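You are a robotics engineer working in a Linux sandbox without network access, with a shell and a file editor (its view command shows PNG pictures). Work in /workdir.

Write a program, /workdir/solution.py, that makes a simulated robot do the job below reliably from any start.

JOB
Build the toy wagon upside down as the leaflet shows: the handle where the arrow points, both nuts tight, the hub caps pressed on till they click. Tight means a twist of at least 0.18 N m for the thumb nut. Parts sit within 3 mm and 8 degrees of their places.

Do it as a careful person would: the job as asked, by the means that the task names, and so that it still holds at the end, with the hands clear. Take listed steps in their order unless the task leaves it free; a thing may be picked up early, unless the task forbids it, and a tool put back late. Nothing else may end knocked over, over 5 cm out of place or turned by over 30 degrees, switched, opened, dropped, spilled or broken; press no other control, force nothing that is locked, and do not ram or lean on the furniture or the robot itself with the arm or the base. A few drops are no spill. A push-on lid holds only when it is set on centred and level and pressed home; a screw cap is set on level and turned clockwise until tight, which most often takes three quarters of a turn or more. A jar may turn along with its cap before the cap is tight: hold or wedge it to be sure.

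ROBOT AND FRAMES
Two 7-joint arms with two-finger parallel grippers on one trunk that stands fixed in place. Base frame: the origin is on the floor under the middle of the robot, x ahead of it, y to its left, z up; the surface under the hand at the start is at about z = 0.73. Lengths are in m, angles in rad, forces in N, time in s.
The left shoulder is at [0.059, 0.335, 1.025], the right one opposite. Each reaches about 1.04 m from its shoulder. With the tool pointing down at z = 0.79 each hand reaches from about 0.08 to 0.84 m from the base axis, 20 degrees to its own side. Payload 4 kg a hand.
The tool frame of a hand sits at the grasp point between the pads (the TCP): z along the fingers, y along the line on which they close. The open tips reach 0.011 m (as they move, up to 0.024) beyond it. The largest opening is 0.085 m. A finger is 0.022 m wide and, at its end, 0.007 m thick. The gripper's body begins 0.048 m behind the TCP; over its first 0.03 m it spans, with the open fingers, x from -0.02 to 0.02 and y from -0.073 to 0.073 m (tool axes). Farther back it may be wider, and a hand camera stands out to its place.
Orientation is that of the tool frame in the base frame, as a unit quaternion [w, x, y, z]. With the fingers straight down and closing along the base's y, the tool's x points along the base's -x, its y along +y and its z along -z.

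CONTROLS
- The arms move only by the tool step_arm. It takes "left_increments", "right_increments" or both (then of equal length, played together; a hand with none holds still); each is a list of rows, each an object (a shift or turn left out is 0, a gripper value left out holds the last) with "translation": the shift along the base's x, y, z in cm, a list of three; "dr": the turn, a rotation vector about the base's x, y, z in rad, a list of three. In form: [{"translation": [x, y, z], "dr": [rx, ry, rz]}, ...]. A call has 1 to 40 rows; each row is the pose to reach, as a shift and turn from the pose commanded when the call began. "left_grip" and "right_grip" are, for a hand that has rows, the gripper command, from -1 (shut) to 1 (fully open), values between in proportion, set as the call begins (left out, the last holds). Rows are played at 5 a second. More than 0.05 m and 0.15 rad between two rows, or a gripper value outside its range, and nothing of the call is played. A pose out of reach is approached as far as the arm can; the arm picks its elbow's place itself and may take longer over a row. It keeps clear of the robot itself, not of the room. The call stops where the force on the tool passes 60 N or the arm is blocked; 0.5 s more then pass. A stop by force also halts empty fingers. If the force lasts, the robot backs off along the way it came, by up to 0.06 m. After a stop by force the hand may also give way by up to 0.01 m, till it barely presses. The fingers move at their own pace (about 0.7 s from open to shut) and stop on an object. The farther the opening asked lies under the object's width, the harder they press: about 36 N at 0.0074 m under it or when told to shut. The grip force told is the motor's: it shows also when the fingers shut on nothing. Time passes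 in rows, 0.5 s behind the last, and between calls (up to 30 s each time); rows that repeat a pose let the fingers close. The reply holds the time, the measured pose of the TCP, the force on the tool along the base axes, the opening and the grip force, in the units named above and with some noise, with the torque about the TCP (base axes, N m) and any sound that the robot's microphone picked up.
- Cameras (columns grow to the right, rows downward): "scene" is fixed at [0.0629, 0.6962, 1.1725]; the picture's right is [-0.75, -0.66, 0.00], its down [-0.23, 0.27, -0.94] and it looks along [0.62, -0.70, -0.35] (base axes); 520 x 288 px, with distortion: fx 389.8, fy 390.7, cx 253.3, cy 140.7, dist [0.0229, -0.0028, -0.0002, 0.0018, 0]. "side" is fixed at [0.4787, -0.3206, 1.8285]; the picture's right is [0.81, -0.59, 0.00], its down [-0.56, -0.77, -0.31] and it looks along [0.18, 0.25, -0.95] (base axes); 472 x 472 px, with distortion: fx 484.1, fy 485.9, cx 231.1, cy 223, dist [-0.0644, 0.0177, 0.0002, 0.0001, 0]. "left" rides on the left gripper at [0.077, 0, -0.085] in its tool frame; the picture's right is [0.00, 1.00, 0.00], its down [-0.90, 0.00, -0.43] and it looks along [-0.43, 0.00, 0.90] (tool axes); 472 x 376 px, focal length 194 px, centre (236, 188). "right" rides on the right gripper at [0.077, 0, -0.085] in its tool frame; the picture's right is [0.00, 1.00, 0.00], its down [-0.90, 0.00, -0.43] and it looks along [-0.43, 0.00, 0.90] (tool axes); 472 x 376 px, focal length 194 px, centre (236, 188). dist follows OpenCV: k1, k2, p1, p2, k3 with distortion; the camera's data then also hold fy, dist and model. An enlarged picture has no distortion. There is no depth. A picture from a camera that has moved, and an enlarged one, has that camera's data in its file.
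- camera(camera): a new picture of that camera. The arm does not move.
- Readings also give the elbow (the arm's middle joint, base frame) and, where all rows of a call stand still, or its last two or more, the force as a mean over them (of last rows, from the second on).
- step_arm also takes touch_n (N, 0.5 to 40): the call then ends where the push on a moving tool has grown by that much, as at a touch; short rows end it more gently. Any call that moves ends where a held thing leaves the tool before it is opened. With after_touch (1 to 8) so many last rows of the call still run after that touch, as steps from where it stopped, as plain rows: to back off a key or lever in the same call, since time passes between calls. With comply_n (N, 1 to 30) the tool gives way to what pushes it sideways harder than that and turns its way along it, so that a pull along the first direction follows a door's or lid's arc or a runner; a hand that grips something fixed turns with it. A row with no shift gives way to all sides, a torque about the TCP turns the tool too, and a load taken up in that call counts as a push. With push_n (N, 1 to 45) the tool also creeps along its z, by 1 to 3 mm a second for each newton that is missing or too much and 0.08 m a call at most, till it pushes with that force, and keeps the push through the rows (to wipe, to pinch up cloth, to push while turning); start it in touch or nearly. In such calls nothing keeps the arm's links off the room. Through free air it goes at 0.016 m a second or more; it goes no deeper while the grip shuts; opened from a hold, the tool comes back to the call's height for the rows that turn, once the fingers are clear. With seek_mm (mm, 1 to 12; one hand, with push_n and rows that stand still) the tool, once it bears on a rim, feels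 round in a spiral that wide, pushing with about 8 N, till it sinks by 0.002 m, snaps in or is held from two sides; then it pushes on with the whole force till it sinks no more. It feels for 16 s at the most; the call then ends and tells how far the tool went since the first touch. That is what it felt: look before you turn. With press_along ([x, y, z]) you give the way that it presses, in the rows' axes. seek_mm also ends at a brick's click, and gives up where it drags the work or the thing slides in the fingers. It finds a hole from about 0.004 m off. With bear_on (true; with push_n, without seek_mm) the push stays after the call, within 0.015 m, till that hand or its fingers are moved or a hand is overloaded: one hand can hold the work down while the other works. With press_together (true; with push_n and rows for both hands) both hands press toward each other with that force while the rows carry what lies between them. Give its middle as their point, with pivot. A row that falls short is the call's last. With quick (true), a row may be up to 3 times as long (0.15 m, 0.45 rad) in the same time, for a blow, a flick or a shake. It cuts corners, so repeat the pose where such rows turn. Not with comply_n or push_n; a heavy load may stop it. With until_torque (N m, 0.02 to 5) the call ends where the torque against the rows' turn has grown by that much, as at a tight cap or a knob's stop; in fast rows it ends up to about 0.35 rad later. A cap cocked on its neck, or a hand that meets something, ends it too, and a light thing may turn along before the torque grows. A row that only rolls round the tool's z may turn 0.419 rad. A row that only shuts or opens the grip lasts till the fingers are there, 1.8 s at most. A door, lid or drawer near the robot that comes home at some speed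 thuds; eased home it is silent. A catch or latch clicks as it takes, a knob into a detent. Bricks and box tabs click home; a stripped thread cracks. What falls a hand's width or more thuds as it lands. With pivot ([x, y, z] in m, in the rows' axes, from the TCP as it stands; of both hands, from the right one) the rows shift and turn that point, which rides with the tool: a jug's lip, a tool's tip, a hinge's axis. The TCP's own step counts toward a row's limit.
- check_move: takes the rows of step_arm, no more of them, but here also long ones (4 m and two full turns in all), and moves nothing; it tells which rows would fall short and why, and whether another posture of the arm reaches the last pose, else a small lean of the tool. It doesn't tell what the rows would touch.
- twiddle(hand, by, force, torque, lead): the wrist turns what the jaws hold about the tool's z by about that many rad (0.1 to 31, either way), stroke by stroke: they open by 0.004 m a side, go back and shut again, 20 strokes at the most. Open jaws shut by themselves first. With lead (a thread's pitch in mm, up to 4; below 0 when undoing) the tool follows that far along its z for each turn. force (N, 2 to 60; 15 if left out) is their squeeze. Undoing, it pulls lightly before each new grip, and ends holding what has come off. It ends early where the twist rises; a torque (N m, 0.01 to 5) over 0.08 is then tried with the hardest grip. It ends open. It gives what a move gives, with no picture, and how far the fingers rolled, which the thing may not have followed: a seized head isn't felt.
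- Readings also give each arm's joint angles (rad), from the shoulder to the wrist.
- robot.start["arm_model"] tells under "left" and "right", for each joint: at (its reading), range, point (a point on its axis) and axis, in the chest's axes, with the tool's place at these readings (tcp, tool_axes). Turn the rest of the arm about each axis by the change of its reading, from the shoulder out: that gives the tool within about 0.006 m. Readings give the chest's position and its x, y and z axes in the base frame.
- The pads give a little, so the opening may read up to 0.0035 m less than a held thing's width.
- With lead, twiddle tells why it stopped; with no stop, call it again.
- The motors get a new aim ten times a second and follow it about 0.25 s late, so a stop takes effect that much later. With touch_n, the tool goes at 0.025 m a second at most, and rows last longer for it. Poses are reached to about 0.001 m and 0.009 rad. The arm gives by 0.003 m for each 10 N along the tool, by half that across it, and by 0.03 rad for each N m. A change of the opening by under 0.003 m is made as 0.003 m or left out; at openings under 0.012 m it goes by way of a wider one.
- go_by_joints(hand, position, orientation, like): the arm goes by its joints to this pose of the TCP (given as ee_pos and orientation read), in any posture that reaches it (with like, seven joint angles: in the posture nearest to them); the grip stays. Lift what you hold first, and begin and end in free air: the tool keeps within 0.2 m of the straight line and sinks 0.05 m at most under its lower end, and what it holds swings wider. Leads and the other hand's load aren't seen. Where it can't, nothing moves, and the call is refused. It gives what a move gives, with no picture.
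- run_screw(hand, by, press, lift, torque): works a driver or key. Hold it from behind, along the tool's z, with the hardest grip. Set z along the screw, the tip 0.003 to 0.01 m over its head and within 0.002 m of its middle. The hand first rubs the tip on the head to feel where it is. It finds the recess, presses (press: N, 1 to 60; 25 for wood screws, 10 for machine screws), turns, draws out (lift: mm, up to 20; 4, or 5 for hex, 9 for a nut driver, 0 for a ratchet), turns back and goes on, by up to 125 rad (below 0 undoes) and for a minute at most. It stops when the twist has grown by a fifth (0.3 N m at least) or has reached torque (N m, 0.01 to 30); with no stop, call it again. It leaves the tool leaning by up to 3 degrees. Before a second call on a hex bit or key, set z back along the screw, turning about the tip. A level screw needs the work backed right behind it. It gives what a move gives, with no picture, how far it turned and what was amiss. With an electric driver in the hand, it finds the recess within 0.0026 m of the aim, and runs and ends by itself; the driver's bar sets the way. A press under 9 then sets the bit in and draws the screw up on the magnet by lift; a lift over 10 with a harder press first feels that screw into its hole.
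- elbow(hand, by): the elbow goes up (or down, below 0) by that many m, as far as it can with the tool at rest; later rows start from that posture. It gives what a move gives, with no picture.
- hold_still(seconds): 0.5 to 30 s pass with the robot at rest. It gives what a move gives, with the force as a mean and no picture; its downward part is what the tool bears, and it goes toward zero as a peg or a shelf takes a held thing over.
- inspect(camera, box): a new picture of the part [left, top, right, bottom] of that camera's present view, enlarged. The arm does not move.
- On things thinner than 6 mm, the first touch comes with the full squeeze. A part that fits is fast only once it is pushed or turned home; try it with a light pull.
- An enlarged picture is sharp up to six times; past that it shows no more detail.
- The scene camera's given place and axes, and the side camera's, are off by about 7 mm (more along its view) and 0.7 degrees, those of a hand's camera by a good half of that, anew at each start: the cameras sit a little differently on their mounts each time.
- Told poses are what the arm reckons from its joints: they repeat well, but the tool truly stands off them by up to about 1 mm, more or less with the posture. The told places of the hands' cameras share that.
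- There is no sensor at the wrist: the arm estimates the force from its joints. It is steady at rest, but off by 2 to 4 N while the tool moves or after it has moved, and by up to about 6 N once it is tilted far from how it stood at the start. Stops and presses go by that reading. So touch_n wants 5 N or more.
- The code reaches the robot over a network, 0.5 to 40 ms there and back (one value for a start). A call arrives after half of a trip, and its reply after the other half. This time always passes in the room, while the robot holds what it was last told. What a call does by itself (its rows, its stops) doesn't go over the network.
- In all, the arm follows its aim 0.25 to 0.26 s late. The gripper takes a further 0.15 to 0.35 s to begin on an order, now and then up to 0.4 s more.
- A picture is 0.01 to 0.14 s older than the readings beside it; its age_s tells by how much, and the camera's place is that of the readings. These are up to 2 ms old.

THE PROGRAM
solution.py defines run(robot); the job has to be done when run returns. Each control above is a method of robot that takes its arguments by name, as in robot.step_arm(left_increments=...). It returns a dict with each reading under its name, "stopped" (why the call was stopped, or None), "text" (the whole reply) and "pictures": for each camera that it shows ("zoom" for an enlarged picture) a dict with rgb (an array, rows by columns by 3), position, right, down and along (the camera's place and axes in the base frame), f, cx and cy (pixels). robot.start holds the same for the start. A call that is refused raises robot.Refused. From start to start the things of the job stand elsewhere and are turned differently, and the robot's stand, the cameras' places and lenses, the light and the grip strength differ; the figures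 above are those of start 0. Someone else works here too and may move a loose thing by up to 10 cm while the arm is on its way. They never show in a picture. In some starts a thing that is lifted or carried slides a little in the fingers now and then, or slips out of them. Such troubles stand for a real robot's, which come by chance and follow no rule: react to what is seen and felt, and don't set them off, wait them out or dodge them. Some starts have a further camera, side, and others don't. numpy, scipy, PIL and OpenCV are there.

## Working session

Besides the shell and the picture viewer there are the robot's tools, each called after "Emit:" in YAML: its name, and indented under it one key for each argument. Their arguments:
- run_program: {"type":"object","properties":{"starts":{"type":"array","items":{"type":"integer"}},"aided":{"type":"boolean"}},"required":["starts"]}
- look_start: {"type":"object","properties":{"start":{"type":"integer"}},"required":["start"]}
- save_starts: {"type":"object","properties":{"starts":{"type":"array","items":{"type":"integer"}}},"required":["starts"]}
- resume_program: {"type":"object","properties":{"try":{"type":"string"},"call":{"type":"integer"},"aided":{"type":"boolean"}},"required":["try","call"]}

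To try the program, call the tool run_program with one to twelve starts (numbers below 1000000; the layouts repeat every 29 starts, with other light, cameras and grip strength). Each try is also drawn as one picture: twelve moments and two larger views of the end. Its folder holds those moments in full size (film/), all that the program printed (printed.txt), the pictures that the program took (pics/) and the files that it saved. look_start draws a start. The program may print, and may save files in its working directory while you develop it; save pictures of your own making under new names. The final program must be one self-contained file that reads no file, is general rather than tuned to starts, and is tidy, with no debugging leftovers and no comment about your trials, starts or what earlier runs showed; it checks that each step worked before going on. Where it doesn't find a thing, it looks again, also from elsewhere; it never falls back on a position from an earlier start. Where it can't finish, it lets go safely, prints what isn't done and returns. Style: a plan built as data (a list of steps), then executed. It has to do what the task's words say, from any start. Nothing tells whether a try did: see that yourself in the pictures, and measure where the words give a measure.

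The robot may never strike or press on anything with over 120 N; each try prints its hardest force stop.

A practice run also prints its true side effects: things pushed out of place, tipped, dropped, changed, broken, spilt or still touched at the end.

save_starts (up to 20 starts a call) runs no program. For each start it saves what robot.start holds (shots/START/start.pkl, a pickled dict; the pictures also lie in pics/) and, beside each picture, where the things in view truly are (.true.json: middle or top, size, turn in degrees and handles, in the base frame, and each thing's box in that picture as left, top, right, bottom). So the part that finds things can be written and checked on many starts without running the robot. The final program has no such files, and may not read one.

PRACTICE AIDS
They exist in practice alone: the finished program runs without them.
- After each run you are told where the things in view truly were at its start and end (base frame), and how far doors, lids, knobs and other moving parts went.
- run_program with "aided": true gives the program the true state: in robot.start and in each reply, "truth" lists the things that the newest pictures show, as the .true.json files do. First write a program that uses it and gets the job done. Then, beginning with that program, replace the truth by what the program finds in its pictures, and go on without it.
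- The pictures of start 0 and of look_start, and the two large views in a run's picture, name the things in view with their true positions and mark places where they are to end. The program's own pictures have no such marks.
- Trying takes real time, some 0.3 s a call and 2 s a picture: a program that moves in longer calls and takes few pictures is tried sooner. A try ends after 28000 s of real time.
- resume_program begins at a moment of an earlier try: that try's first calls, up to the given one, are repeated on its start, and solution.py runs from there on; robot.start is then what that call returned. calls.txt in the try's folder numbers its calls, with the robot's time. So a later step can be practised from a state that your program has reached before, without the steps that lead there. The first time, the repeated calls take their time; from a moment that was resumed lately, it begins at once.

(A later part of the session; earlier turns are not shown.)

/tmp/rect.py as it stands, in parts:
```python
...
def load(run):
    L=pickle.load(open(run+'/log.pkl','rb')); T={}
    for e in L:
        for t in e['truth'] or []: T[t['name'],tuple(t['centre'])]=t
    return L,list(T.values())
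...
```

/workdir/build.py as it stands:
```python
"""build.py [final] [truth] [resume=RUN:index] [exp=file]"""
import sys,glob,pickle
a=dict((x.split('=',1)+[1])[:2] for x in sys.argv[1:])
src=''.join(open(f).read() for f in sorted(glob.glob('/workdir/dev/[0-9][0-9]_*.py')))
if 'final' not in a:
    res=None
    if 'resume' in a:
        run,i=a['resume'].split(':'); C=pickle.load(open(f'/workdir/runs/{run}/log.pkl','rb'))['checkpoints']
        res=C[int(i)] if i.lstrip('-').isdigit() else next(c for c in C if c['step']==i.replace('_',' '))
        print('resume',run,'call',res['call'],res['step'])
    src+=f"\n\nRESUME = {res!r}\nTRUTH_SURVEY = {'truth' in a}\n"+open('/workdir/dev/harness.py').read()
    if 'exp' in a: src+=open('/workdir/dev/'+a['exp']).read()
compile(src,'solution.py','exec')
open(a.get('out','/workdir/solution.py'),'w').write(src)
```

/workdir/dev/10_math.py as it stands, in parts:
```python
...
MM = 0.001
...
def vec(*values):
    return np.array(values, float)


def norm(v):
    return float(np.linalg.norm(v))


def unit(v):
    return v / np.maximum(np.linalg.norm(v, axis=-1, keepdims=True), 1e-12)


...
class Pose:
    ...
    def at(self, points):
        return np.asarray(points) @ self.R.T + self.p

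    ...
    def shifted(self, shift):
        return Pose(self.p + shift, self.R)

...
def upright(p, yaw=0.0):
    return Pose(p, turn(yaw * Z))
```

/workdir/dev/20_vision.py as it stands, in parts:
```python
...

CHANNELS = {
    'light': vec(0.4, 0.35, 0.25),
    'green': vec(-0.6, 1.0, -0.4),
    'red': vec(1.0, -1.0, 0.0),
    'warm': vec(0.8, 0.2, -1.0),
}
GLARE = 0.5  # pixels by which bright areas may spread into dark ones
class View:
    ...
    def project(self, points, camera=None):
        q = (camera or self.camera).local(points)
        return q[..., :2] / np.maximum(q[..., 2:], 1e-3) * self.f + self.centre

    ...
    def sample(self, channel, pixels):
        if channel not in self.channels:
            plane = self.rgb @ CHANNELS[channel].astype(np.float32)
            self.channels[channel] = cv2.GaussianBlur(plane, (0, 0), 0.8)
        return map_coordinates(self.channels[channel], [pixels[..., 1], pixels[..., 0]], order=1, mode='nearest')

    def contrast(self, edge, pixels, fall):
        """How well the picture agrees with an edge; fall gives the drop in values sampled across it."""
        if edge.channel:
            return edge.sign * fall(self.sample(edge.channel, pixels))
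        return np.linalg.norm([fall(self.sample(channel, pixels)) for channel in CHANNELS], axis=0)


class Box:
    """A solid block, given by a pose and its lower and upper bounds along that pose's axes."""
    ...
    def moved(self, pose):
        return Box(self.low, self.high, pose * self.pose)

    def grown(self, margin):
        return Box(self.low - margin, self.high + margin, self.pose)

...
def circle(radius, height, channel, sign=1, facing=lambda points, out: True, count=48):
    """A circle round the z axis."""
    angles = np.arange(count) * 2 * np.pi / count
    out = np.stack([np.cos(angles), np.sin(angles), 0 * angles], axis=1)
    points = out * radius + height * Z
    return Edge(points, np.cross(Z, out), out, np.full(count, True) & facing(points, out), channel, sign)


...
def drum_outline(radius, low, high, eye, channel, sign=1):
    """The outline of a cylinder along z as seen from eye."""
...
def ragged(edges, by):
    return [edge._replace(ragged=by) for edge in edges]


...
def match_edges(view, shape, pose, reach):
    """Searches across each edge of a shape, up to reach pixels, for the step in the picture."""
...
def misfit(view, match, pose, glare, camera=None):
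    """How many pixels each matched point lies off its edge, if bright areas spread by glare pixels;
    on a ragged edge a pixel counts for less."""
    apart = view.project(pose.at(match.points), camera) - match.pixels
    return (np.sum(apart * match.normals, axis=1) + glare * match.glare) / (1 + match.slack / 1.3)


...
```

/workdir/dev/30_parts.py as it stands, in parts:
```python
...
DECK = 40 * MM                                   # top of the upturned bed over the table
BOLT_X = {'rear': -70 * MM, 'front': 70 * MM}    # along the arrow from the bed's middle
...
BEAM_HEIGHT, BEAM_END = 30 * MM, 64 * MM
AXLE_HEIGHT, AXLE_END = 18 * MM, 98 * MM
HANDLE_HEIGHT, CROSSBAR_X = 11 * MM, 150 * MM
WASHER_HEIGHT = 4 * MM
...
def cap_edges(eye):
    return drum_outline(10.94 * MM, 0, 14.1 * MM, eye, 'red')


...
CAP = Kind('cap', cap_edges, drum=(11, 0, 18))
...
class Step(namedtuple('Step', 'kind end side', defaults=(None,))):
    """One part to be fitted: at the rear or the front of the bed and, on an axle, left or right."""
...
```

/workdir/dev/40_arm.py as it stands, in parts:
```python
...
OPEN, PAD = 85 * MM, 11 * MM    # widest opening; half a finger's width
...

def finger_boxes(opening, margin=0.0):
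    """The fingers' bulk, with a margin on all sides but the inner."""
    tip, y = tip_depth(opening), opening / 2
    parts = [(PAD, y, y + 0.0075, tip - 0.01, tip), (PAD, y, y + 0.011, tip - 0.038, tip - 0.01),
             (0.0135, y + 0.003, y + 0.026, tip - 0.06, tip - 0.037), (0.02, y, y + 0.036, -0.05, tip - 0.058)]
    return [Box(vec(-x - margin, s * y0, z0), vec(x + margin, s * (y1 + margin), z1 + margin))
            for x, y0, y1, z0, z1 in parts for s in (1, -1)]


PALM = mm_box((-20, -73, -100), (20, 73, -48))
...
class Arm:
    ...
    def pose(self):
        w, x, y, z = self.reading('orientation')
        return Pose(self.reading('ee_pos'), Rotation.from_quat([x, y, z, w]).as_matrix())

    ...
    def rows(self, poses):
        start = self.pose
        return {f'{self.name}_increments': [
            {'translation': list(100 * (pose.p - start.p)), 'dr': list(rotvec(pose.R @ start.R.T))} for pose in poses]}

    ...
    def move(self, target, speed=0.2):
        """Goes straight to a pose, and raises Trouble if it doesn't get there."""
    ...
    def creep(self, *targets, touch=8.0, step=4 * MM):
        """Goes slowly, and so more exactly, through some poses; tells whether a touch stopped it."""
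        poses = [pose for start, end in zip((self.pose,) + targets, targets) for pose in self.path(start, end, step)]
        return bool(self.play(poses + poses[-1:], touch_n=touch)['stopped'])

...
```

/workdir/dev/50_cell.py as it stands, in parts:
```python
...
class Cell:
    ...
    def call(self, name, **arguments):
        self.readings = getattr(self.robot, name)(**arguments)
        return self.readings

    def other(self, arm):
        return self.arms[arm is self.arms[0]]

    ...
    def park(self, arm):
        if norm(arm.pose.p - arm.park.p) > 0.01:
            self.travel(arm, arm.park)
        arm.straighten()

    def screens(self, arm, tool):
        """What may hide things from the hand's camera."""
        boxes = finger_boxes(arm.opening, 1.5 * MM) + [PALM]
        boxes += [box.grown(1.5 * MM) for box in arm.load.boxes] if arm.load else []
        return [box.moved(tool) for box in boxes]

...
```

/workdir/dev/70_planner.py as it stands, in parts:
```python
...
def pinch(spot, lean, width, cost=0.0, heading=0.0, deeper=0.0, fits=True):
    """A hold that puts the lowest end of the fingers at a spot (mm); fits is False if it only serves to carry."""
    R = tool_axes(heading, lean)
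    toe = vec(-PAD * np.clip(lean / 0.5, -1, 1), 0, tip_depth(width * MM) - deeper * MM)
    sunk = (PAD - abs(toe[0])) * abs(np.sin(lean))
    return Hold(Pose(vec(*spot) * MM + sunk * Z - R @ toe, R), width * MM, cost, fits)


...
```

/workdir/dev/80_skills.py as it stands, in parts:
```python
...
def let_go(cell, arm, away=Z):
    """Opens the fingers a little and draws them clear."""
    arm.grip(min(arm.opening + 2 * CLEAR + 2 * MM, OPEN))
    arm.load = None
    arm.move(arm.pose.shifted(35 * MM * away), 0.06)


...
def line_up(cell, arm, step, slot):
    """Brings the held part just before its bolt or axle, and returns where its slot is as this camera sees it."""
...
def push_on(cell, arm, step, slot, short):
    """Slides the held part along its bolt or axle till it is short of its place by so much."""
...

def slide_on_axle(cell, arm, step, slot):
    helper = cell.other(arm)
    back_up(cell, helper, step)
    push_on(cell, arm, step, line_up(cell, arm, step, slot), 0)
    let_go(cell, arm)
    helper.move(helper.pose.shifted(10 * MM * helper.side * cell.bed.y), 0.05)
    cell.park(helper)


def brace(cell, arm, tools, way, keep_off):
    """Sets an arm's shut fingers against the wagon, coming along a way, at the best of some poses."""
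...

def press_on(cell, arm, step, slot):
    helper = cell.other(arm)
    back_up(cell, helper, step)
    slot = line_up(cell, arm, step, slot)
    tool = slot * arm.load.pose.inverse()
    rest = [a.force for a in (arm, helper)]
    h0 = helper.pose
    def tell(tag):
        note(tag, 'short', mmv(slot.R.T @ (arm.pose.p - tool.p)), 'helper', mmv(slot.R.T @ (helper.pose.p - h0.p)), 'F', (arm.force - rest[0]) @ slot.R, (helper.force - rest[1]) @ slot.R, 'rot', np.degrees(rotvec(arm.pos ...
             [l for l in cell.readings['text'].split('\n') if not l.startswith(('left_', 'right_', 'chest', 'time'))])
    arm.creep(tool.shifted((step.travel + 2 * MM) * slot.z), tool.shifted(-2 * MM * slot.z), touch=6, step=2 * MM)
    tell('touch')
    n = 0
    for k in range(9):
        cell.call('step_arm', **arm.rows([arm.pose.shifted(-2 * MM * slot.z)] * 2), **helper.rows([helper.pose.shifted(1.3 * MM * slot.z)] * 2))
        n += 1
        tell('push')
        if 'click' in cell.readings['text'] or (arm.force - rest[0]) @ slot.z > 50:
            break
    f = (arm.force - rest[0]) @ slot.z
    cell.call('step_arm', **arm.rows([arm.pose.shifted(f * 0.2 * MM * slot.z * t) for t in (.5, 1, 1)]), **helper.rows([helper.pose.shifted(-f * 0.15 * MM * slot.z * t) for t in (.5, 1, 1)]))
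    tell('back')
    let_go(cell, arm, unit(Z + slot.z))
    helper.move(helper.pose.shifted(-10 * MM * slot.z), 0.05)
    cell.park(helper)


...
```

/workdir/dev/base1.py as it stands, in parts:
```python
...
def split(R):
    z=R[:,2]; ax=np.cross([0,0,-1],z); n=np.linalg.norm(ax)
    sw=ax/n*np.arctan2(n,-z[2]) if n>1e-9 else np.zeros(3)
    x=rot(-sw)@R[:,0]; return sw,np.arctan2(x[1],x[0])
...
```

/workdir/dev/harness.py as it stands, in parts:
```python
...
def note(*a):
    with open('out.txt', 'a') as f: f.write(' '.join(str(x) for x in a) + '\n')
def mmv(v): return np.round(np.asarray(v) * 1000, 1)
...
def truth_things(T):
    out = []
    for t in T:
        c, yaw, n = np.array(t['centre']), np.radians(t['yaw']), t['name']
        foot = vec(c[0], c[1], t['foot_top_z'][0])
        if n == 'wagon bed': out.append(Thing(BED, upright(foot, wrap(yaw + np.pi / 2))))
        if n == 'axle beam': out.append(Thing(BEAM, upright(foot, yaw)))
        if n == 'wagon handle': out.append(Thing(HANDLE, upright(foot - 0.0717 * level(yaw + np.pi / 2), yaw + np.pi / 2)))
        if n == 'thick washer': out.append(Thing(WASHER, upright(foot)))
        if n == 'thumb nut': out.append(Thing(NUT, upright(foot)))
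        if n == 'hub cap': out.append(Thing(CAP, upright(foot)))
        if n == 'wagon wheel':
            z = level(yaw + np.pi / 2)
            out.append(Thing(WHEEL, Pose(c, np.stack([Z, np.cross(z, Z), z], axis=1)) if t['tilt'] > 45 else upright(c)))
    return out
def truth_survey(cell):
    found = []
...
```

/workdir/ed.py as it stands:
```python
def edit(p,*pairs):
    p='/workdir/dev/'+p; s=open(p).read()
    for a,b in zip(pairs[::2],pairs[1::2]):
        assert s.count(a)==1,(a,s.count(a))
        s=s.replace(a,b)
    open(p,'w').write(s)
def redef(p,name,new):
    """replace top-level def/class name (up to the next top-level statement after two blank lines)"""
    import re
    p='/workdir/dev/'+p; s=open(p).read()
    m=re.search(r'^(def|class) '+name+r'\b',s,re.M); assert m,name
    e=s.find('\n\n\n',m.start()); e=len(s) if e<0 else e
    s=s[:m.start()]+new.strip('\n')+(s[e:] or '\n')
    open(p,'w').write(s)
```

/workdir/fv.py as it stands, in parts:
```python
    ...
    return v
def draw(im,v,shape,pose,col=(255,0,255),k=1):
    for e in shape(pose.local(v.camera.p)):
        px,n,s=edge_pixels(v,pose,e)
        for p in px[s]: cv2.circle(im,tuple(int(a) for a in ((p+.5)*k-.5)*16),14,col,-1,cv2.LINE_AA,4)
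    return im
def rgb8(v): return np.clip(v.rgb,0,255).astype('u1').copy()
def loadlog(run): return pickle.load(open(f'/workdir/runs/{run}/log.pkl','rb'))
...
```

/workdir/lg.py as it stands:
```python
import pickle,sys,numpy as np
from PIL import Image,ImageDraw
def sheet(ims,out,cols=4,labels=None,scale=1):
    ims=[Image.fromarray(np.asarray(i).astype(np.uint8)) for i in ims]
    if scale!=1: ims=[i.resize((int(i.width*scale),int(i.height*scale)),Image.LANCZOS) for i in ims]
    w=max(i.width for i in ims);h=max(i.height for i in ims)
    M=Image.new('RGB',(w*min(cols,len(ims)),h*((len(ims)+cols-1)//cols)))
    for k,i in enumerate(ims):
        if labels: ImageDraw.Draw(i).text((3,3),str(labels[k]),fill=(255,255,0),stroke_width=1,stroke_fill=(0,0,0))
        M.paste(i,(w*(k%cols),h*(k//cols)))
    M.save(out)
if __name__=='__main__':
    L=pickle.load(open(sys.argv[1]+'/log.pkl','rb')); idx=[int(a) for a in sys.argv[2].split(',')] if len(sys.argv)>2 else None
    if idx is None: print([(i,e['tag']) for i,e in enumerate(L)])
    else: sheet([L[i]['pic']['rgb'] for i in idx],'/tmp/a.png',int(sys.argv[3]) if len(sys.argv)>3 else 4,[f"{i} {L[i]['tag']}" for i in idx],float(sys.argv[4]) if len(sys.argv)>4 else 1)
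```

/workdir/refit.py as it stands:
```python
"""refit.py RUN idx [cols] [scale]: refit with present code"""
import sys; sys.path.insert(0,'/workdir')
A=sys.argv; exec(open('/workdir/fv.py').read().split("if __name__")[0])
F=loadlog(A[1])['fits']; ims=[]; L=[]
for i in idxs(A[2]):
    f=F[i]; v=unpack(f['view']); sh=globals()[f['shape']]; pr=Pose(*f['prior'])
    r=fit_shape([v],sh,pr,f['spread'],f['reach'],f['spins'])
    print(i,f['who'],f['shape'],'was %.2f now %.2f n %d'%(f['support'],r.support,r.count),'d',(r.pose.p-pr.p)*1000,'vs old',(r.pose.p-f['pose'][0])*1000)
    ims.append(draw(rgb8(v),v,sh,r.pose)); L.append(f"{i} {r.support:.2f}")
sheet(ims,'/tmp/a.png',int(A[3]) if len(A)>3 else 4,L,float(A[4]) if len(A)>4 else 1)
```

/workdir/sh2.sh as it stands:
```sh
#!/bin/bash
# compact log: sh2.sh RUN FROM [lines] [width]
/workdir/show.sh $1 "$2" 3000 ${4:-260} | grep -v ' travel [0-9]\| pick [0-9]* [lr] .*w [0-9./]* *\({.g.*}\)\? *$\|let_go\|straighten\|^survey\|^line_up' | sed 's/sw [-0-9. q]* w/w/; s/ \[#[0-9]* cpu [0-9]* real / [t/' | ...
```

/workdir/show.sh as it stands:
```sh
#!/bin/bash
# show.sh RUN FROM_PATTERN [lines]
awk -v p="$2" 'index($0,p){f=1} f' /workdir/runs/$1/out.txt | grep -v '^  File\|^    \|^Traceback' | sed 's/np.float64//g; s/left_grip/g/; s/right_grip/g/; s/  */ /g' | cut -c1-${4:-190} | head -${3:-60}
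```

```bash
cd /workdir && ./sh2.sh 017_start16 'fit_part front left wheel' 45 200 | grep -v 'truth on'; python3 fv.py 017_start16 1,2,5,8,9,10 3 0.9
```

```text
fit_part front left wheel [t2]
pick left wheel [739. 229. 764.] [-1.62, 0.0, -0.0] -> [663.7 68. 788. ] [-1.5, 0.0, -0.0] score 1.97 [t3]
 fit0 pick wheel_edges sup 0.91 n 127 at [738.4 229.3 763.8] d [-0.6 0.3 -0.2] dr [-0.1 0. -0.4]
brace [ 70. -110. 74.4] [1.64, -0.0, -0.0] 3.0
 #322 853s brace 6 r [ 550.4 -300.3 1040.4] F [-0.1 0.8 -4.2] w 0.0/29 {'g': (-1.0)} 
 #325 859s back_up 4 r [ 676.5 -114.6 804.6] F [ 0.4 1.1 -0.1] w 0.0/29 
 fit1 line_up beam_edges sup 1.00 n 24 at [667.9 -3.9 770.3] d [-0.9 1.2 0.3] dr [ 0. -0. 0.1]
 fit2 check_load wheel_edges sup 0.75 n 135 at [659.9 115.3 787.4] d [ 0.1 0.2 -0.2] dr [ 0.1 0. -0.1]
 fit3 check_load wheel_edges sup 0.75 n 135 at [659.9 115.3 787.4] d [ 0.1 0.2 -0.2] dr [ 0.1 0. -0.1]
 #331 864s line_up 3 l [660.4 108.5 798.6] F [-0.3 -1.3 -0.7] w 57.7/38 
 #332 867s push_on 12 l [663. 71. 797.5] F [-0.4 1.8 -0.6] w 57.7/38 
 #335 872s slide_on_axle 3 r [ 677.7 -124.6 804.4] F [ 1.4 -0.1 -2.2] w 0.0/29 
fit_part front right wheel [t46]
pick right wheel [ 709. -283. 764.] [1.17, 0.0, -0.0] -> [673.9 -78.2 788. ] [1.64, 0.0, -0.0] score 1.70 [t46]
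 fit4 pick wheel_edges sup 0.92 n 127 at [ 709.1 -283.3 763.8] d [ 0.1 -0.3 -0.2] dr [ 0. -0. 0.1]
brace [ 70. 110. 74.4] [1.64, -0.0, -0.0] 3.0
 #348 898s brace 6 l [ 549.9 299.8 1040.3] F [-0.1 0.3 -3.1] w 0.0/28 {'g': (-1.0)} 
 #351 905s back_up 4 l [661.2 103.7 804.1] F [0.5 0. 0.9] w 0.0/28 
 fit5 line_up beam_edges sup 1.00 n 26 at [667.8 -5.5 770.4] d [-1. -0.4 0.4] dr [-0. -0. -0.1]
 fit6 check_load wheel_edges sup 0.73 n 135 at [ 677.2 -125.1 787.5] d [-0.1 -0.6 -0.3] dr [ 0. 0. -0.]
 fit7 check_load wheel_edges sup 0.73 n 135 at [ 677.2 -125.1 787.5] d [-0.1 -0.6 -0.3] dr [ 0. 0. -0.]
 #355 908s line_up 3 r [ 675.5 -117.9 798.1] F [ 0. -0.7 -1.9] w 57.7/38 
 #356 911s push_on 12 r [672.9 -78. 797.2] F [-0.4 0.9 -3.8] w 57.7/37 
 #359 916s slide_on_axle 3 l [661.1 113.9 804.2] F [-0.6 -0.9 0.3] w 0.0/28 
fit_part rear left cap [t87]
pick left cap [601. 138. 730.] [-1.83, 0.78, -0.0] -> [523.4 67.4 788. ] [1.64, -0.79, -0.0] score 1.82 [t88]
 fit8 pick cap_edges sup 1.00 n 48 at [600.1 139.2 730.1] d [-0.9 1.2 0.1] dr [-0. 0. -0.]
brace [ -70. -110. 74.4] [1.64, -0.0, -0.0] 3.0
 #371 941s brace 6 r [ 550.2 -300.1 1039.7] F [ 0. 0.9 -0.9] w 0.0/29 {'g': (-1.0)} 
 #374 948s back_up 4 r [ 536.7 -124.6 805. ] F [ 0.6 0.9 -1.5] w 0.0/30 
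 fit9 line_up wheel_edges sup 0.97 n 120 at [523.9 59. 787.1] d [-0.1 0.8 -0.9] dr [-0.6 -0. -0.2]
 fit10 check_load cap_edges sup 0.39 n 41 at [520.6 95.6 786.8] d [-0.7 -0.3 -0.5] dr [-0. 0. 0.1]
 fit11 check_load cap_edges sup 0.44 n 43 at [521.4 92.3 786.8] d [ 0.1 -3.6 -0.5] dr [-4.1 -0.3 0.9]
TROUBLE line_up the cap sits askew in the fingers
<run_path>.Trouble: the cap sits askew in the fingers

END calls 379 cpu 2 real 122
```

View /tmp/a.png

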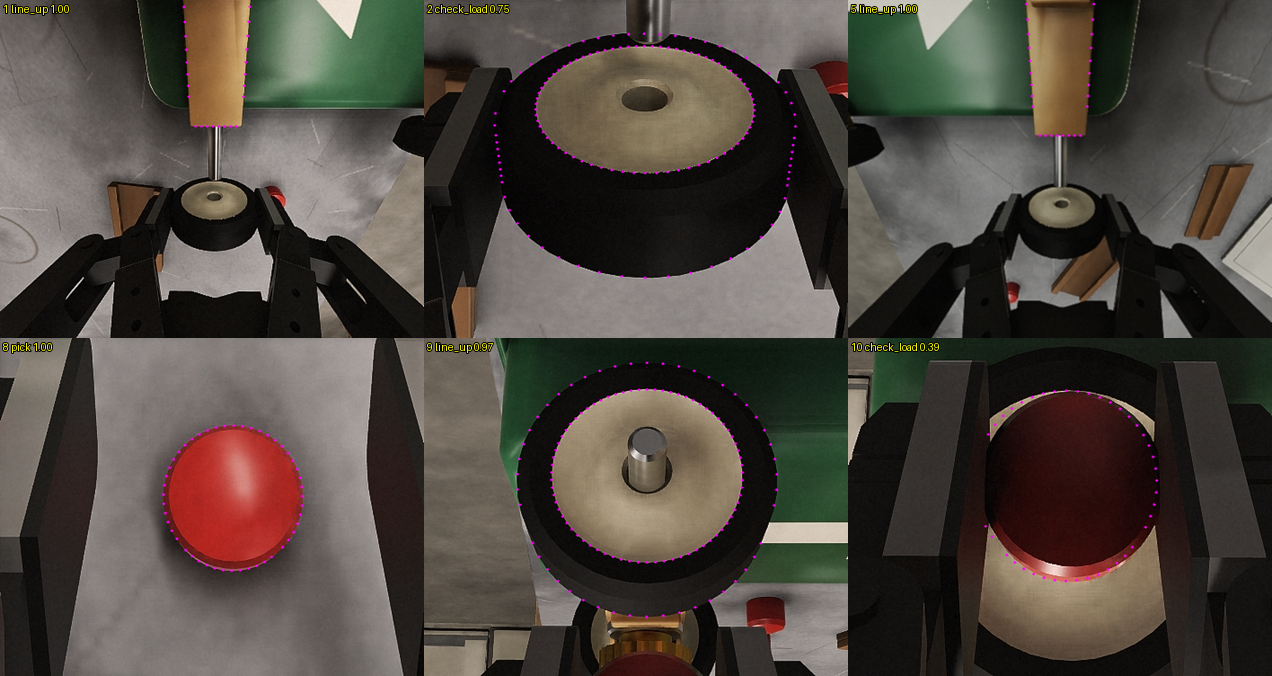

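```bash
cd /workdir && python3 - <<'E'
from ed import *
edit('20_vision.py',"""CHANNELS = {
    'light': vec(0.4, 0.35, 0.25),
    'green': vec(-0.6, 1.0, -0.4),
    'red': vec(1.0, -1.0, 0.0),
    'warm': vec(0.8, 0.2, -1.0),
}""","""CHANNELS = {
    'light': lambda r, g, b: 0.4 * r + 0.35 * g + 0.25 * b,
    'green': lambda r, g, b: g - 0.6 * r - 0.4 * b,
    'warm': lambda r, g, b: 0.8 * r + 0.2 * g - b,
    'red': lambda r, g, b: 100 * np.log((r + 25) / (g + 25)),
}""","""            plane = self.rgb @ CHANNELS[channel].astype(np.float32)
            self.channels[channel] = cv2.GaussianBlur(plane, (0, 0), 0.8)
""","""            self.channels[channel] = cv2.GaussianBlur(CHANNELS[channel](*cv2.split(self.rgb)), (0, 0), 0.8)
""","for channel in CHANNELS], axis=0)","for channel in ('light', 'green', 'warm')], axis=0)")
s=open('fv.py').read()
a=s.index('def draw('); b=s.index('def rgb8')
s=s[:a]+'''def draw(im,v,shape,pose,col=(0,255,255),k=1):
    m=match_edges(v,shape,pose,2); ok=m.found&(np.abs(misfit(v,m,pose,0))<1.3)
    for p,o in zip(v.project(pose.at(m.points)),ok): cv2.circle(im,tuple(int(a) for a in ((p+.5)*k-.5)*16),14 if o else 22,col if o else (255,0,255),-1,cv2.LINE_AA,4)
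    return im
'''+s[b:]
open('fv.py','w').write(s)
E
python3 refit.py 017_start16 0,2,6,8,9,10 3 0.9
```

```text
0 pick wheel_edges was 0.91 now 0.91 n 127 d [-0.59  0.31 -0.15] vs old [-0. -0.  0.]
2 check_load wheel_edges was 0.75 now 0.75 n 135 d [ 0.14  0.24 -0.17] vs old [-0. -0.  0.]
6 check_load wheel_edges was 0.73 now 0.73 n 135 d [-0.05 -0.55 -0.33] vs old [-0.  0.  0.]
8 pick cap_edges was 1.00 now 0.85 n 48 d [-0.88  1.17  0.03] vs old [-0.   -0.01 -0.04]
9 line_up wheel_edges was 0.97 now 0.97 n 120 d [-0.11  0.8  -0.89] vs old [ 0. -0. -0.]
10 check_load cap_edges was 0.39 now 0.67 n 42 d [ 0.02 -0.02 -0.39] vs old [0.72 0.29 0.14]
```

View /tmp/a.png

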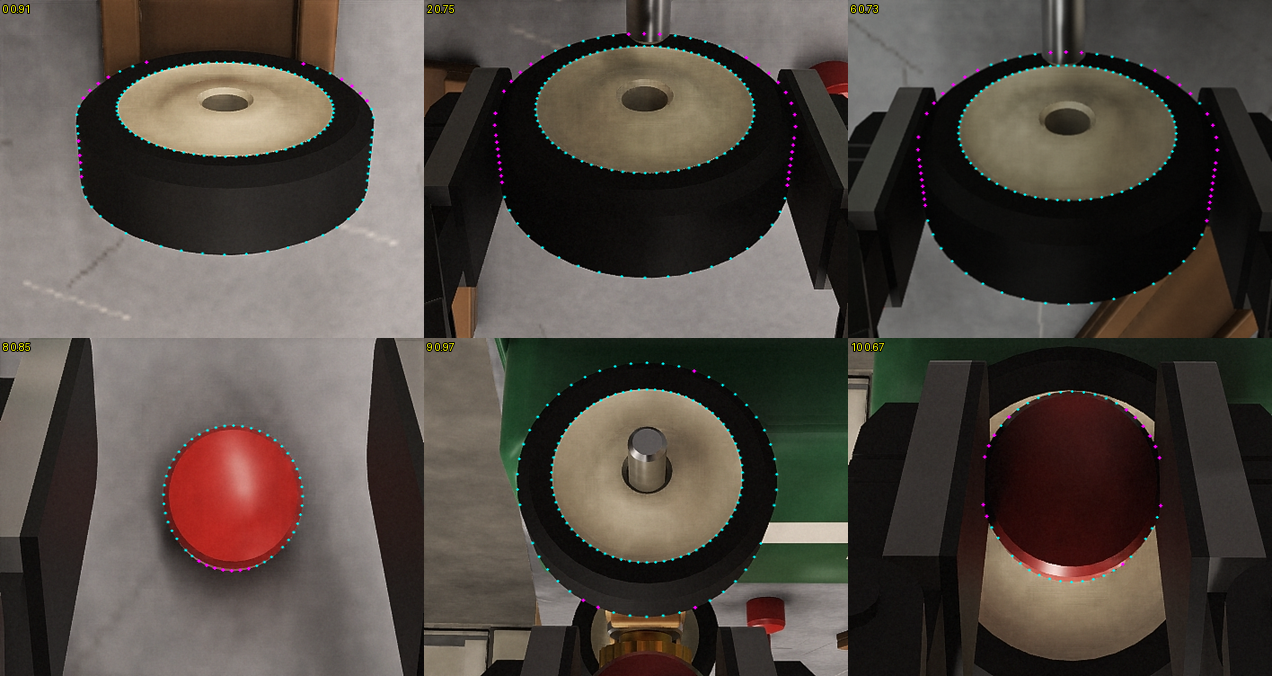

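```bash
cd /workdir && python3 - <<'E'
from ed import *
edit('20_vision.py',"""CHANNELS = {
    'light': lambda r, g, b: 0.4 * r + 0.35 * g + 0.25 * b,
    'green': lambda r, g, b: g - 0.6 * r - 0.4 * b,
    'warm': lambda r, g, b: 0.8 * r + 0.2 * g - b,
    'red': lambda r, g, b: 100 * np.log((r + 25) / (g + 25)),
}""","""CHANNELS = {
    'light': vec(0.4, 0.35, 0.25),
    'green': vec(-0.6, 1.0, -0.4),
    'warm': vec(0.8, 0.2, -1.0),
    'red': vec(1.0, -1.0, 0.0),
}""","""            self.channels[channel] = cv2.GaussianBlur(CHANNELS[channel](*cv2.split(self.rgb)), (0, 0), 0.8)
""","""            plane = self.rgb @ CHANNELS[channel].astype(np.float32)
            self.channels[channel] = cv2.GaussianBlur(plane, (0, 0), 0.8)
""")
edit('30_parts.py',"    return drum_outline(10.94 * MM, 0, 14.1 * MM, eye, 'red')","    return ragged(drum_outline(10.94 * MM, 0, 14.1 * MM, eye, None), 0.1 * MM)")
edit('40_arm.py',"""def finger_boxes(opening, margin=0.0):
    \"\"\"The fingers' bulk, with a margin on all sides but the inner.\"\"\"
""","""def finger_boxes(opening):
""","""    return [Box(vec(-x - margin, s * y0, z0), vec(x + margin, s * (y1 + margin), z1 + margin))
            for x, y0, y1, z0, z1 in parts for s in (1, -1)]""","""    return [Box(vec(-x, s * y0, z0), vec(x, s * y1, z1)) for x, y0, y1, z0, z1 in parts for s in (1, -1)]""")
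edit('50_cell.py',"""        boxes = finger_boxes(arm.opening, 1.5 * MM) + [PALM]
        boxes += [box.grown(1.5 * MM) for box in arm.load.boxes] if arm.load else []
        return [box.moved(tool) for box in boxes]""","""        boxes = finger_boxes(arm.opening) + [PALM] + (arm.load.boxes if arm.load else [])
        return [box.grown(1.5 * MM).moved(tool) for box in boxes]""")
E
python3 refit.py 017_start16 8,10 3 0.9;  python3 build.py truth resume=015_start16:front_left_wheel
```

```text
8 pick cap_edges was 1.00 now 1.00 n 48 d [-0.85  1.23  0.12] vs old [0.03 0.05 0.05]
10 check_load cap_edges was 0.39 now 1.00 n 42 d [ 0.01  0.18 -0.37] vs old [0.71 0.48 0.16]
resume 015_start16 call 309 front left wheel
```

Emit:
resume_program:
  try: "015_start16"
  call: 309
  aided: true

```text
start 16: the program ran to its end; ended at 1181 s after 206 calls; force stops 0; side effects: none; picture: runs/018_start16/film.png
truly, at the start (base frame, m): wagon bed middle [0.648, -0.036, 0.778], turned -57.0 degrees; axle beam middle [0.541, 0.284, 0.747], turned -98.0 degrees; wagon wheel middle [0.741, 0.229, 0.764], turned 177.0 degrees; wagon wheel middle [0.738, 0.163, 0.764], turned 177.0 degrees; thick washer middle [0.837, -0.123, 0.74], turned -84.0 degrees; axle beam middle [0.531, -0.233, 0.747], turned -76.0 degrees; wagon wheel middle [0.735, -0.223, 0.764], turned -23.0 degrees; wagon wheel middle [0.709, -0.283, 0.764], turned -23.0 degrees; thick washer middle [0.842, -0.173, 0.74], turned -84.0 degrees; wagon handle middle [0.828, 0.209, 0.736], turned -3.0 degrees; hub cap middle [0.601, 0.138, 0.739], turned -57.0 degrees; hub cap middle [0.665, 0.152, 0.739], turned -78.0 degrees; thumb nut middle [0.552, -0.373, 0.737], turned -65.0 degrees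; hub cap middle [0.613, -0.226, 0.739], turned -99.0 degrees; hub cap middle [0.622, -0.305, 0.739], turned -96.0 degrees; thumb nut middle [0.711, -0.366, 0.737], turned -107.0 degrees
truly, at the end (base frame, m): wagon bed middle [0.599, -0.015, 0.778], turned -87.0 degrees; axle beam middle [0.668, -0.011, 0.787], turned -86.0 degrees; wagon wheel middle [0.664, 0.062, 0.787], turned 4.0 degrees; wagon wheel middle [0.525, 0.053, 0.787], turned -177.0 degrees; axle beam middle [0.529, -0.02, 0.787], turned -87.0 degrees; wagon wheel middle [0.533, -0.093, 0.787], turned 3.0 degrees; wagon wheel middle [0.673, -0.084, 0.787], turned 3.0 degrees; thick washer middle [0.668, -0.011, 0.814], turned -51.0 degrees; wagon handle middle [0.739, -0.006, 0.806], turned -86.0 degrees; hub cap middle [0.524, 0.075, 0.788], turned -177.0 degrees; hub cap middle [0.662, 0.082, 0.788], turned -176.0 degrees; thumb nut middle [0.529, -0.02, 0.811], turned 6.0 degrees; hub cap middle [0.534, -0.115, 0.788], turned 3.0 degrees; hub cap middle [0.674, -0.107, 0.788], turned 4.0 degrees; thumb nut middle [0.668, -0.011, 0.823], turned -86.0 degrees; wheel rack middle [0.723, -0.253, 0.735], turned -113.0 degrees
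```

```bash
cd /workdir && grep '^touch\|^push\|^back\|^fit_part\|cap_edges\|wheel_edges\|TROUBLE\|END' runs/018_start16/out.txt | sed 's/  */ /g' | sed -n '9,80p' | cut -c1-175; grep 'truth on' runs/018_start16/out.txt | tail -1 | grep -o "('cap[^)]*)"
```

```text
fit_part rear left cap [#363 cpu 2 real 87]
 fit8 pick cap_edges sup 1.00 n 48 at [600.2 139. 730.2] d [-0.8 1. 0.2] dr [ 0. -0. -0.]
 fit9 line_up wheel_edges sup 0.97 n 120 at [524.5 57.1 787.1] d [ 0.4 0.8 -0.9] dr [-0.5 -0. -0.5]
 fit10 check_load cap_edges sup 1.00 n 30 at [521.6 92.9 786.9] d [ 0.1 -0.5 -0.1] dr [ 0. 0. -0.]
 fit11 check_load cap_edges sup 1.00 n 30 at [521.6 92.7 786.9] d [ 0.1 -0.6 -0.1] dr [-0. -0. -0.1]
touch short [-0.3 -0. 1. ] helper [-0.1 -0.4 -1.6] F [ 0.2 -0.9 0.3] [ 1. -0.9 -2.1] rot [-0.1 -0.3 0.1] ["left joints allow a turn about the tool's z of: [3.665, -2.443]", "s
push short [-0.1 0.1 0.9] helper [-0.2 -0.4 -1.5] F [ 0.2 -1.1 2.9] [ 0.2 -0.3 -4.7] rot [ 0.1 -0.3 0.2] ["left joints allow a turn about the tool's z of: [3.665, -2.443]", "r
push short [-0.1 0. 0.9] helper [-0.2 -0.4 -1.4] F [-0.7 1. 6.1] [ 0.3 -0.9 -6. ] rot [ 0.1 -0.1 0.2] ["left joints allow a turn about the tool's z of: [3.665, -2.443]", "righ
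push short [-0.1 0. 0.8] helper [-0.2 -0.4 -1.3] F [-1.8 1.9 9.5] [-0.2 0.3 -7.9] rot [ 0.2 -0. 0.1] ["left joints allow a turn about the tool's z of: [3.665, -2.443]", "right
push short [-0.3 -0.3 0.5] helper [-0.2 -0.7 -1.7] F [-2.3 2.2 11.8] [ 0. -0.5 -9.3] rot [ 0.3 -0.1 0.3] ["left joints allow a turn about the tool's z of: [3.665, -2.443]", "r
push short [-0.3 -0.6 0.3] helper [-0.3 -0.8 -1.7] F [-2.7 2.7 14. ] [ -0.7 0. -11.8] rot [ 0.4 -0. 0.3] ["left joints allow a turn about the tool's z of: [3.665, -2.443]", "r
push short [-0.3 -0.7 0.2] helper [-0.3 -0.9 -1.8] F [-3. 2.8 15.8] [ -0.8 -0.4 -13. ] rot [ 0.5 -0.1 0.4] ["left joints allow a turn about the tool's z of: [3.665, -2.443]", 
push short [-0.2 -2.1 -0.8] helper [ 0. -1.1 -2.6] F [-3.2 2.3 17.5] [ -0.6 -0.1 -14.9] rot [ 0.7 -0.1 0.7] ["left joints allow a turn about the tool's z of: [3.665, -2.443]",
push short [-0.2 -2.3 -1. ] helper [ 0. -1.2 -2.7] F [-4. 2.8 20.5] [ -1.2 0.7 -17.3] rot [ 0.9 -0.1 0.7] ["left joints allow a turn about the tool's z of: [3.665, -2.443]", "
push short [-0.3 -2.3 -1.5] helper [ 0. -1.3 -2.7] F [-3.9 2.4 21.6] [ -1.8 1.4 -19.7] rot [ 0.9 -0.1 0.8] ["left joints allow a turn about the tool's z of: [3.665, -2.443]", 
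back short [-0.2 -2.3 -1.5] helper [ 0. -1.3 -2.8] F [-2.9 1.1 16. ] [ -0.5 -0.3 -15.4] rot [ 0.7 -0.1 0.7] ["left joints allow a turn about the tool's z of: [3.665, -2.443]",
fit_part rear right cap [#402 cpu 3 real 192]
 fit12 pick cap_edges sup 1.00 n 48 at [ 613. -226.3 730.2] d [ 0. -0.3 0.2] dr [-0. 0. 0.]
 fit13 line_up wheel_edges sup 0.88 n 120 at [532.4 -82.8 787.6] d [-0.5 0.1 -0.4] dr [ 0.4 0. -0.3]
 fit14 check_load cap_edges sup 1.00 n 30 at [ 534.1 -120.1 787.8] d [ 0. -0.1 0.3] dr [-0. -0. 0.]
 fit15 check_load cap_edges sup 1.00 n 30 at [ 534.1 -120.2 787.8] d [ 0. -0.1 0.3] dr [-0.2 -0. 0. ]
touch short [-0.4 0.7 13.6] helper [0. 0. 0.] F [-1. 0.4 0. ] [0.1 0.1 0.7] rot [-0. 0.2 -0.1] ["right joints allow a turn about the tool's z of: [2.443, -5.411]", "stopped in
push short [-0.2 0. 12. ] helper [-0. 0.2 0.1] F [-1.3 1.2 0.7] [-0.6 -0.6 -1. ] rot [ 0. 0.2 -0.2] ["left joints allow a turn about the tool's z of: [2.793, -4.887]", "right 
push short [-0.5 0.4 10.2] helper [-0. 0. 1.3] F [-1.7 1. 0.6] [-0.6 -0.6 -0.9] rot [-0. 0.2 -0.1] ["left joints allow a turn about the tool's z of: [2.793, -4.887]", "right j
push short [-0.3 0.8 7.6] helper [ 0.1 -0.1 2.5] F [-3.5 2.7 2.1] [-0.2 -0.4 -1. ] rot [ 0. 0.2 -0.1] ["left joints allow a turn about the tool's z of: [2.793, -4.887]", "righ
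push short [-0.4 0.4 7. ] helper [ 0.1 -0.1 3.4] F [-2.4 4.9 4. ] [-0.4 -1. -2.1] rot [-0.1 0.2 -0.2] ["left joints allow a turn about the tool's z of: [2.793, -4.887]", "righ
push short [-0.1 0.5 6.8] helper [ 0.1 -0.1 3.5] F [-2. 4.1 7.6] [-0.8 -1.2 -3.5] rot [-0.2 0.1 -0.3] ["left joints allow a turn about the tool's z of: [2.793, -4.887]", "righ
push short [-0.1 0.7 6.9] helper [ 0.1 -0.1 3.5] F [-2.7 2.9 9.6] [-1.3 -2. -4.8] rot [-0.3 0.2 -0.3] ["left joints allow a turn about the tool's z of: [2.793, -4.887]", "righ
push short [0. 0.8 6.8] helper [ 0.1 -0.1 3.6] F [-2.8 3.3 11.8] [-1.5 -1.7 -6.4] rot [-0.4 0.2 -0.4] ["left joints allow a turn about the tool's z of: [2.793, -4.887]", "righ
push short [-0.1 0.8 6.6] helper [0.1 0.1 3.5] F [-3.4 2.2 14.9] [-2. -2.5 -8. ] rot [-0.6 0.2 -0.4] ["left joints allow a turn about the tool's z of: [2.793, -4.887]", "right
push short [-0.3 1.1 6. ] helper [-0. 0.3 3.1] F [-4.1 0.8 17. ] [-2.1 -2. -9.8] rot [-0.6 0.2 -0.5] ["left joints allow a turn about the tool's z of: [2.793, -4.887]", "right
back short [-0.3 1.1 6. ] helper [-0. 0.3 2.9] F [-2.9 2.8 12.5] [-1.4 -1.9 -6.5] rot [-0.6 0.2 -0.4] ["left joints allow a turn about the tool's z of: [2.793, -4.887]", "righ
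fit_part front left cap [#439 cpu 4 real 329]
 fit16 pick cap_edges sup 1.00 n 48 at [664.9 152.5 730.2] d [-0.1 0.5 0.2] dr [ 0. -0. -0.]
 fit17 line_up wheel_edges sup 0.96 n 120 at [664.1 70.3 787.1] d [-0.6 5.3 -0.9] dr [-0.4 -0. 0.2]
 fit18 check_load cap_edges sup 1.00 n 32 at [662.3 102.6 786.7] d [ 0.4 -0.1 -0.2] dr [ 0. 0. -0.]
 fit19 check_load cap_edges sup 1.00 n 32 at [662.3 102.7 786.7] d [ 0.4 0. -0.2] dr [ 0.2 0. -0.1]
touch short [-0.1 -1. 1.1] helper [-0. 0.1 -1.3] F [-0.7 -2.3 2.1] [ 0.2 0.1 -0.7] rot [ 0.2 0. -0.1] ["left joints allow a turn about the tool's z of: [5.236, -2.094]", "stop
push short [-0.1 -1. 1. ] helper [ 0. -0.2 -1.2] F [-0.6 -2.6 4.2] [-0.4 0.7 -2.5] rot [ 0.4 0.1 -0. ] ["left joints allow a turn about the tool's z of: [5.236, -2.094]", "rig
push short [ 0. -1. 1.] helper [ 0. -0.1 -1.1] F [-1.2 -1.6 7.1] [-0.6 0.4 -3.5] rot [0.5 0. 0.1] ["left joints allow a turn about the tool's z of: [5.236, -2.094]", "right jo
push short [ 0. -1.2 0.9] helper [ 0. -0.1 -1.1] F [-2. -0.4 10. ] [-0.5 0. -4.3] rot [0.5 0.1 0.1] ["left joints allow a turn about the tool's z of: [5.236, -2.094]", "right 
push short [ 0. -1.5 0.8] helper [ 0. -0.3 -1.2] F [-2.1 -0.6 11.6] [-1.2 1.3 -6.2] rot [0.6 0.1 0.2] ["left joints allow a turn about the tool's z of: [5.236, -2.094]", "righ
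push short [-0.1 -2.1 0. ] helper [ 0. -0.4 -1.6] F [-2.6 -0.6 12.6] [-1. 0.4 -7.8] rot [0.8 0.1 0.2] ["left joints allow a turn about the tool's z of: [5.236, -2.094]", "righ
push short [-0.1 -2.3 -0.1] helper [-0.2 -0.7 -1.7] F [-3.1 -0.2 15.2] [-1.7 2.1 -9.5] rot [0.9 0.1 0.3] ["left joints allow a turn about the tool's z of: [5.236, -2.094]", "r
push short [ 0. -3.1 -0.6] helper [-0.2 -1. -2.1] F [-2.9 0.1 16.2] [ -2.1 3.2 -12. ] rot [1.1 0.1 0.4] ["left joints allow a turn about the tool's z of: [5.236, -2.094]", "ri
push short [ 0. -3.6 -0.9] helper [ 0.1 -1. -2.5] F [-3.7 0.5 18.4] [ -1.9 2.7 -12.3] rot [ 1. -0. 0.5] ["left joints allow a turn about the tool's z of: [5.236, -2.094]", "ri
push short [ 0. -3.7 -1.4] helper [ 0.1 -1.1 -2.6] F [-4.2 1.1 20.1] [ -1.9 2.1 -13.9] rot [1.1 0.1 0.6] ["left joints allow a turn about the tool's z of: [5.236, -2.094]", "r
back short [ 0. -3.6 -1.4] helper [ 0.1 -1.1 -2.7] F [-2.5 -2. 15. ] [ -1.5 1.7 -10.6] rot [ 1. -0. 0.5] ["left joints allow a turn about the tool's z of: [5.236, -2.094]", "r
fit_part front right cap [#477 cpu 5 real 432]
 fit20 pick cap_edges sup 1.00 n 48 at [ 621.4 -304.6 730.1] d [-0.6 0.4 0.1] dr [-0. 0. 0.]
 fit21 line_up wheel_edges sup 0.89 n 120 at [674.9 -75.4 787.8] d [-0.2 0.5 -0.2] dr [0.4 0. 0.1]
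 fit22 check_load cap_edges sup 1.00 n 32 at [ 679.2 -113.7 788.6] d [-0.2 -0.1 0.3] dr [-0. -0. -0.]
 fit23 check_load cap_edges sup 1.00 n 32 at [ 679.2 -113.7 788.6] d [-0.2 -0.2 0.3] dr [-0.1 -0. -0.1]
touch short [0.1 0.4 2.4] helper [ 0. -0.1 -0.6] F [-0.3 0.8 -0.6] [-0. 0.1 1. ] rot [-0.2 -0. 0.3] ["right joints allow a turn about the tool's z of: [2.094, -4.887]", "stopp
push short [0. 0.6 2.4] helper [ 0.1 0.1 -0.5] F [0.2 0.2 1.7] [-0.3 -0.9 -0.1] rot [-0.3 0.1 0.3] ["left joints allow a turn about the tool's z of: [5.411, -1.571]", "right j
push short [0. 0.6 2.3] helper [ 0.3 0.1 -0.5] F [0.3 0.7 3.7] [-0.5 -0.7 -1.5] rot [-0.4 0. 0.2] ["left joints allow a turn about the tool's z of: [5.411, -1.571]", "right jo
push short [0. 0.7 2.2] helper [ 0.2 0.1 -0.4] F [-0.3 -1. 5.2] [-0.7 -0.4 -2.8] rot [-0.5 0. 0.2] ["left joints allow a turn about the tool's z of: [5.411, -1.571]", "right j
push short [-0.1 0.9 2. ] helper [ 0.2 0.5 -0.5] F [-0.4 -0.7 7.4] [-1.6 -2.2 -5.2] rot [-0.6 -0. 0.1] ["left joints allow a turn about the tool's z of: [5.411, -1.571]", "rig
push short [-0.1 0.7 1.8] helper [ 0.1 0.5 -0.5] F [-0.7 -0.5 9.3] [-1.8 -2.3 -6.7] rot [-0.7 0.1 0.1] ["left joints allow a turn about the tool's z of: [5.411, -1.396]", "rig
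push short [-0.2 1.5 1.3] helper [ 0.1 1. -0.8] F [-1.6 -0.1 11. ] [-1.4 -1.4 -8.3] rot [-0.8 -0.1 -0.2] ["left joints allow a turn about the tool's z of: [5.411, -1.396]", "r
push short [-0.2 1.7 1.1] helper [-0. 1. -0.9] F [-2.2 -0.7 13.3] [-1.4 -1.3 -9.3] rot [-0.8 -0.1 -0.2] ["left joints allow a turn about the tool's z of: [5.411, -1.396]", "ri
push short [-0.2 1.8 1. ] helper [ 0.2 1.1 -1.1] F [-2. -0.4 13.9] [ -1.9 -2.1 -11.9] rot [-0.8 -0.1 -0.2] ["left joints allow a turn about the tool's z of: [5.411, -1.396]", 
push short [0. 2.5 0.5] helper [ 0.2 1.6 -1.3] F [-2.8 -1.1 17.2] [ -2.3 -2.3 -13.4] rot [-1. -0. -0.4] ["left joints allow a turn about the tool's z of: [5.411, -1.396]", "ri
back short [0.1 2.4 0.6] helper [ 0.2 1.6 -1.4] F [-2.1 0.2 13.9] [ -1.7 -1.3 -11. ] rot [-0.9 -0.1 -0.3] ["left joints allow a turn about the tool's z of: [5.411, -1.396]", "
END calls 515 cpu 6 real 580
('cap', [-69.9, 95.5, 42.0])
('cap', [69.7, 97.3, 45.0])
('cap', [-70.5, -94.2, 45.0])
```

```bash
cd /workdir && python3 - <<'E'
from ed import *
redef('80_skills.py','back_up','''
def back_up(cell, arm, end, length):
    """Stands an arm's shut fingers just beyond its own end of an axle, which reaches out by length."""
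    spot = vec(BOLT_X[end], arm.side * (length + PAD + 1 * MM), DECK + AXLE_HEIGHT - 12 * MM) / MM
    tools = [cell.bed * pinch(spot, 0.0, 0, heading=heading).tool for heading in (np.pi / 2, -np.pi / 2)]
    arm.creep(brace(cell, arm, tools, -arm.side * cell.bed.y, cell.other(arm).cloud))


def axle_length(cell, end, side):
    return CAPPED_END if Step(CAP, end, side) in cell.fitted else AXLE_END


def stand_back(cell, arm):
    arm.move(arm.pose.shifted(12 * MM * arm.side * cell.bed.y), 0.05)
    cell.park(arm)
''')
redef('80_skills.py','slide_on_axle','''
def slide_on_axle(cell, arm, step, slot):
    helper = cell.other(arm)
    back_up(cell, helper, step.end, axle_length(cell, step.end, helper.name))
    push_on(cell, arm, step, line_up(cell, arm, step, slot), 0)
    let_go(cell, arm)
    stand_back(cell, helper)
''')
redef('80_skills.py','press_on','''
def press_on(cell, arm, step, slot):
    helper = cell.other(arm)
    back_up(cell, helper, step.end, axle_length(cell, step.end, helper.name))
    slot = line_up(cell, arm, step, slot)
    push_on(cell, arm, step, slot, SNAP)
    let_go(cell, arm, unit(Z + slot.z))
    back_up(cell, arm, step.end, CAPPED_END + SNAP)
    p0 = [a.pose for a in cell.arms]; rest = [a.force for a in cell.arms]
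    def tell(tag):
        note(tag, [mmv(cell.bed.R.T @ (a.pose.p - p.p)) for a, p in zip(cell.arms, p0)], 'F', [a.force - r for a, r in zip(cell.arms, rest)], 'gap', mmv(norm(arm.pose.p - helper.pose.p) - 2 * PAD),
             [l for l in cell.readings['text'].split('\\n') if not l.startswith(('left', 'right', 'chest', 'time'))])
    for force in (12, 20, 28, 36, 45):
        left, right = cell.arms
        r = cell.call('step_arm', **left.rows([left.pose] * 10), **right.rows([right.pose] * 10), push_n=force, press_together=True, pivot=list((left.pose.p - right.pose.p) / 2))
        tell('push %d' % force)
        if 'click' in r['text']:
            break
    cell.call('step_arm', **left.rows([left.pose.shifted(k * 4 * MM * cell.bed.y) for k in (1, 2, 3, 3)]), **right.rows([right.pose.shifted(-k * 4 * MM * cell.bed.y) for k in (1, 2, 3, 3)]))
    tell('back')
    cell.park(helper)
''')
edit('30_parts.py',"AXLE_HEIGHT, AXLE_END = 18 * MM, 98 * MM\n","AXLE_HEIGHT, AXLE_END, CAPPED_END = 18 * MM, 98 * MM, 100.5 * MM\nSNAP = 5 * MM                                    # the last stretch of a cap's way, which takes force\n")
edit('harness.py',"""if t['tilt'] > 45 else upright(c)))
    return out""","""if t['tilt'] > 45 else upright(c)))
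        if n == 'hub cap' and t['tilt'] > 45: out[-1].pose = upright(c)
    return out""")
E
python3 build.py truth resume=015_start16:front_left_wheel
```

```text
resume 015_start16 call 309 front left wheel
```

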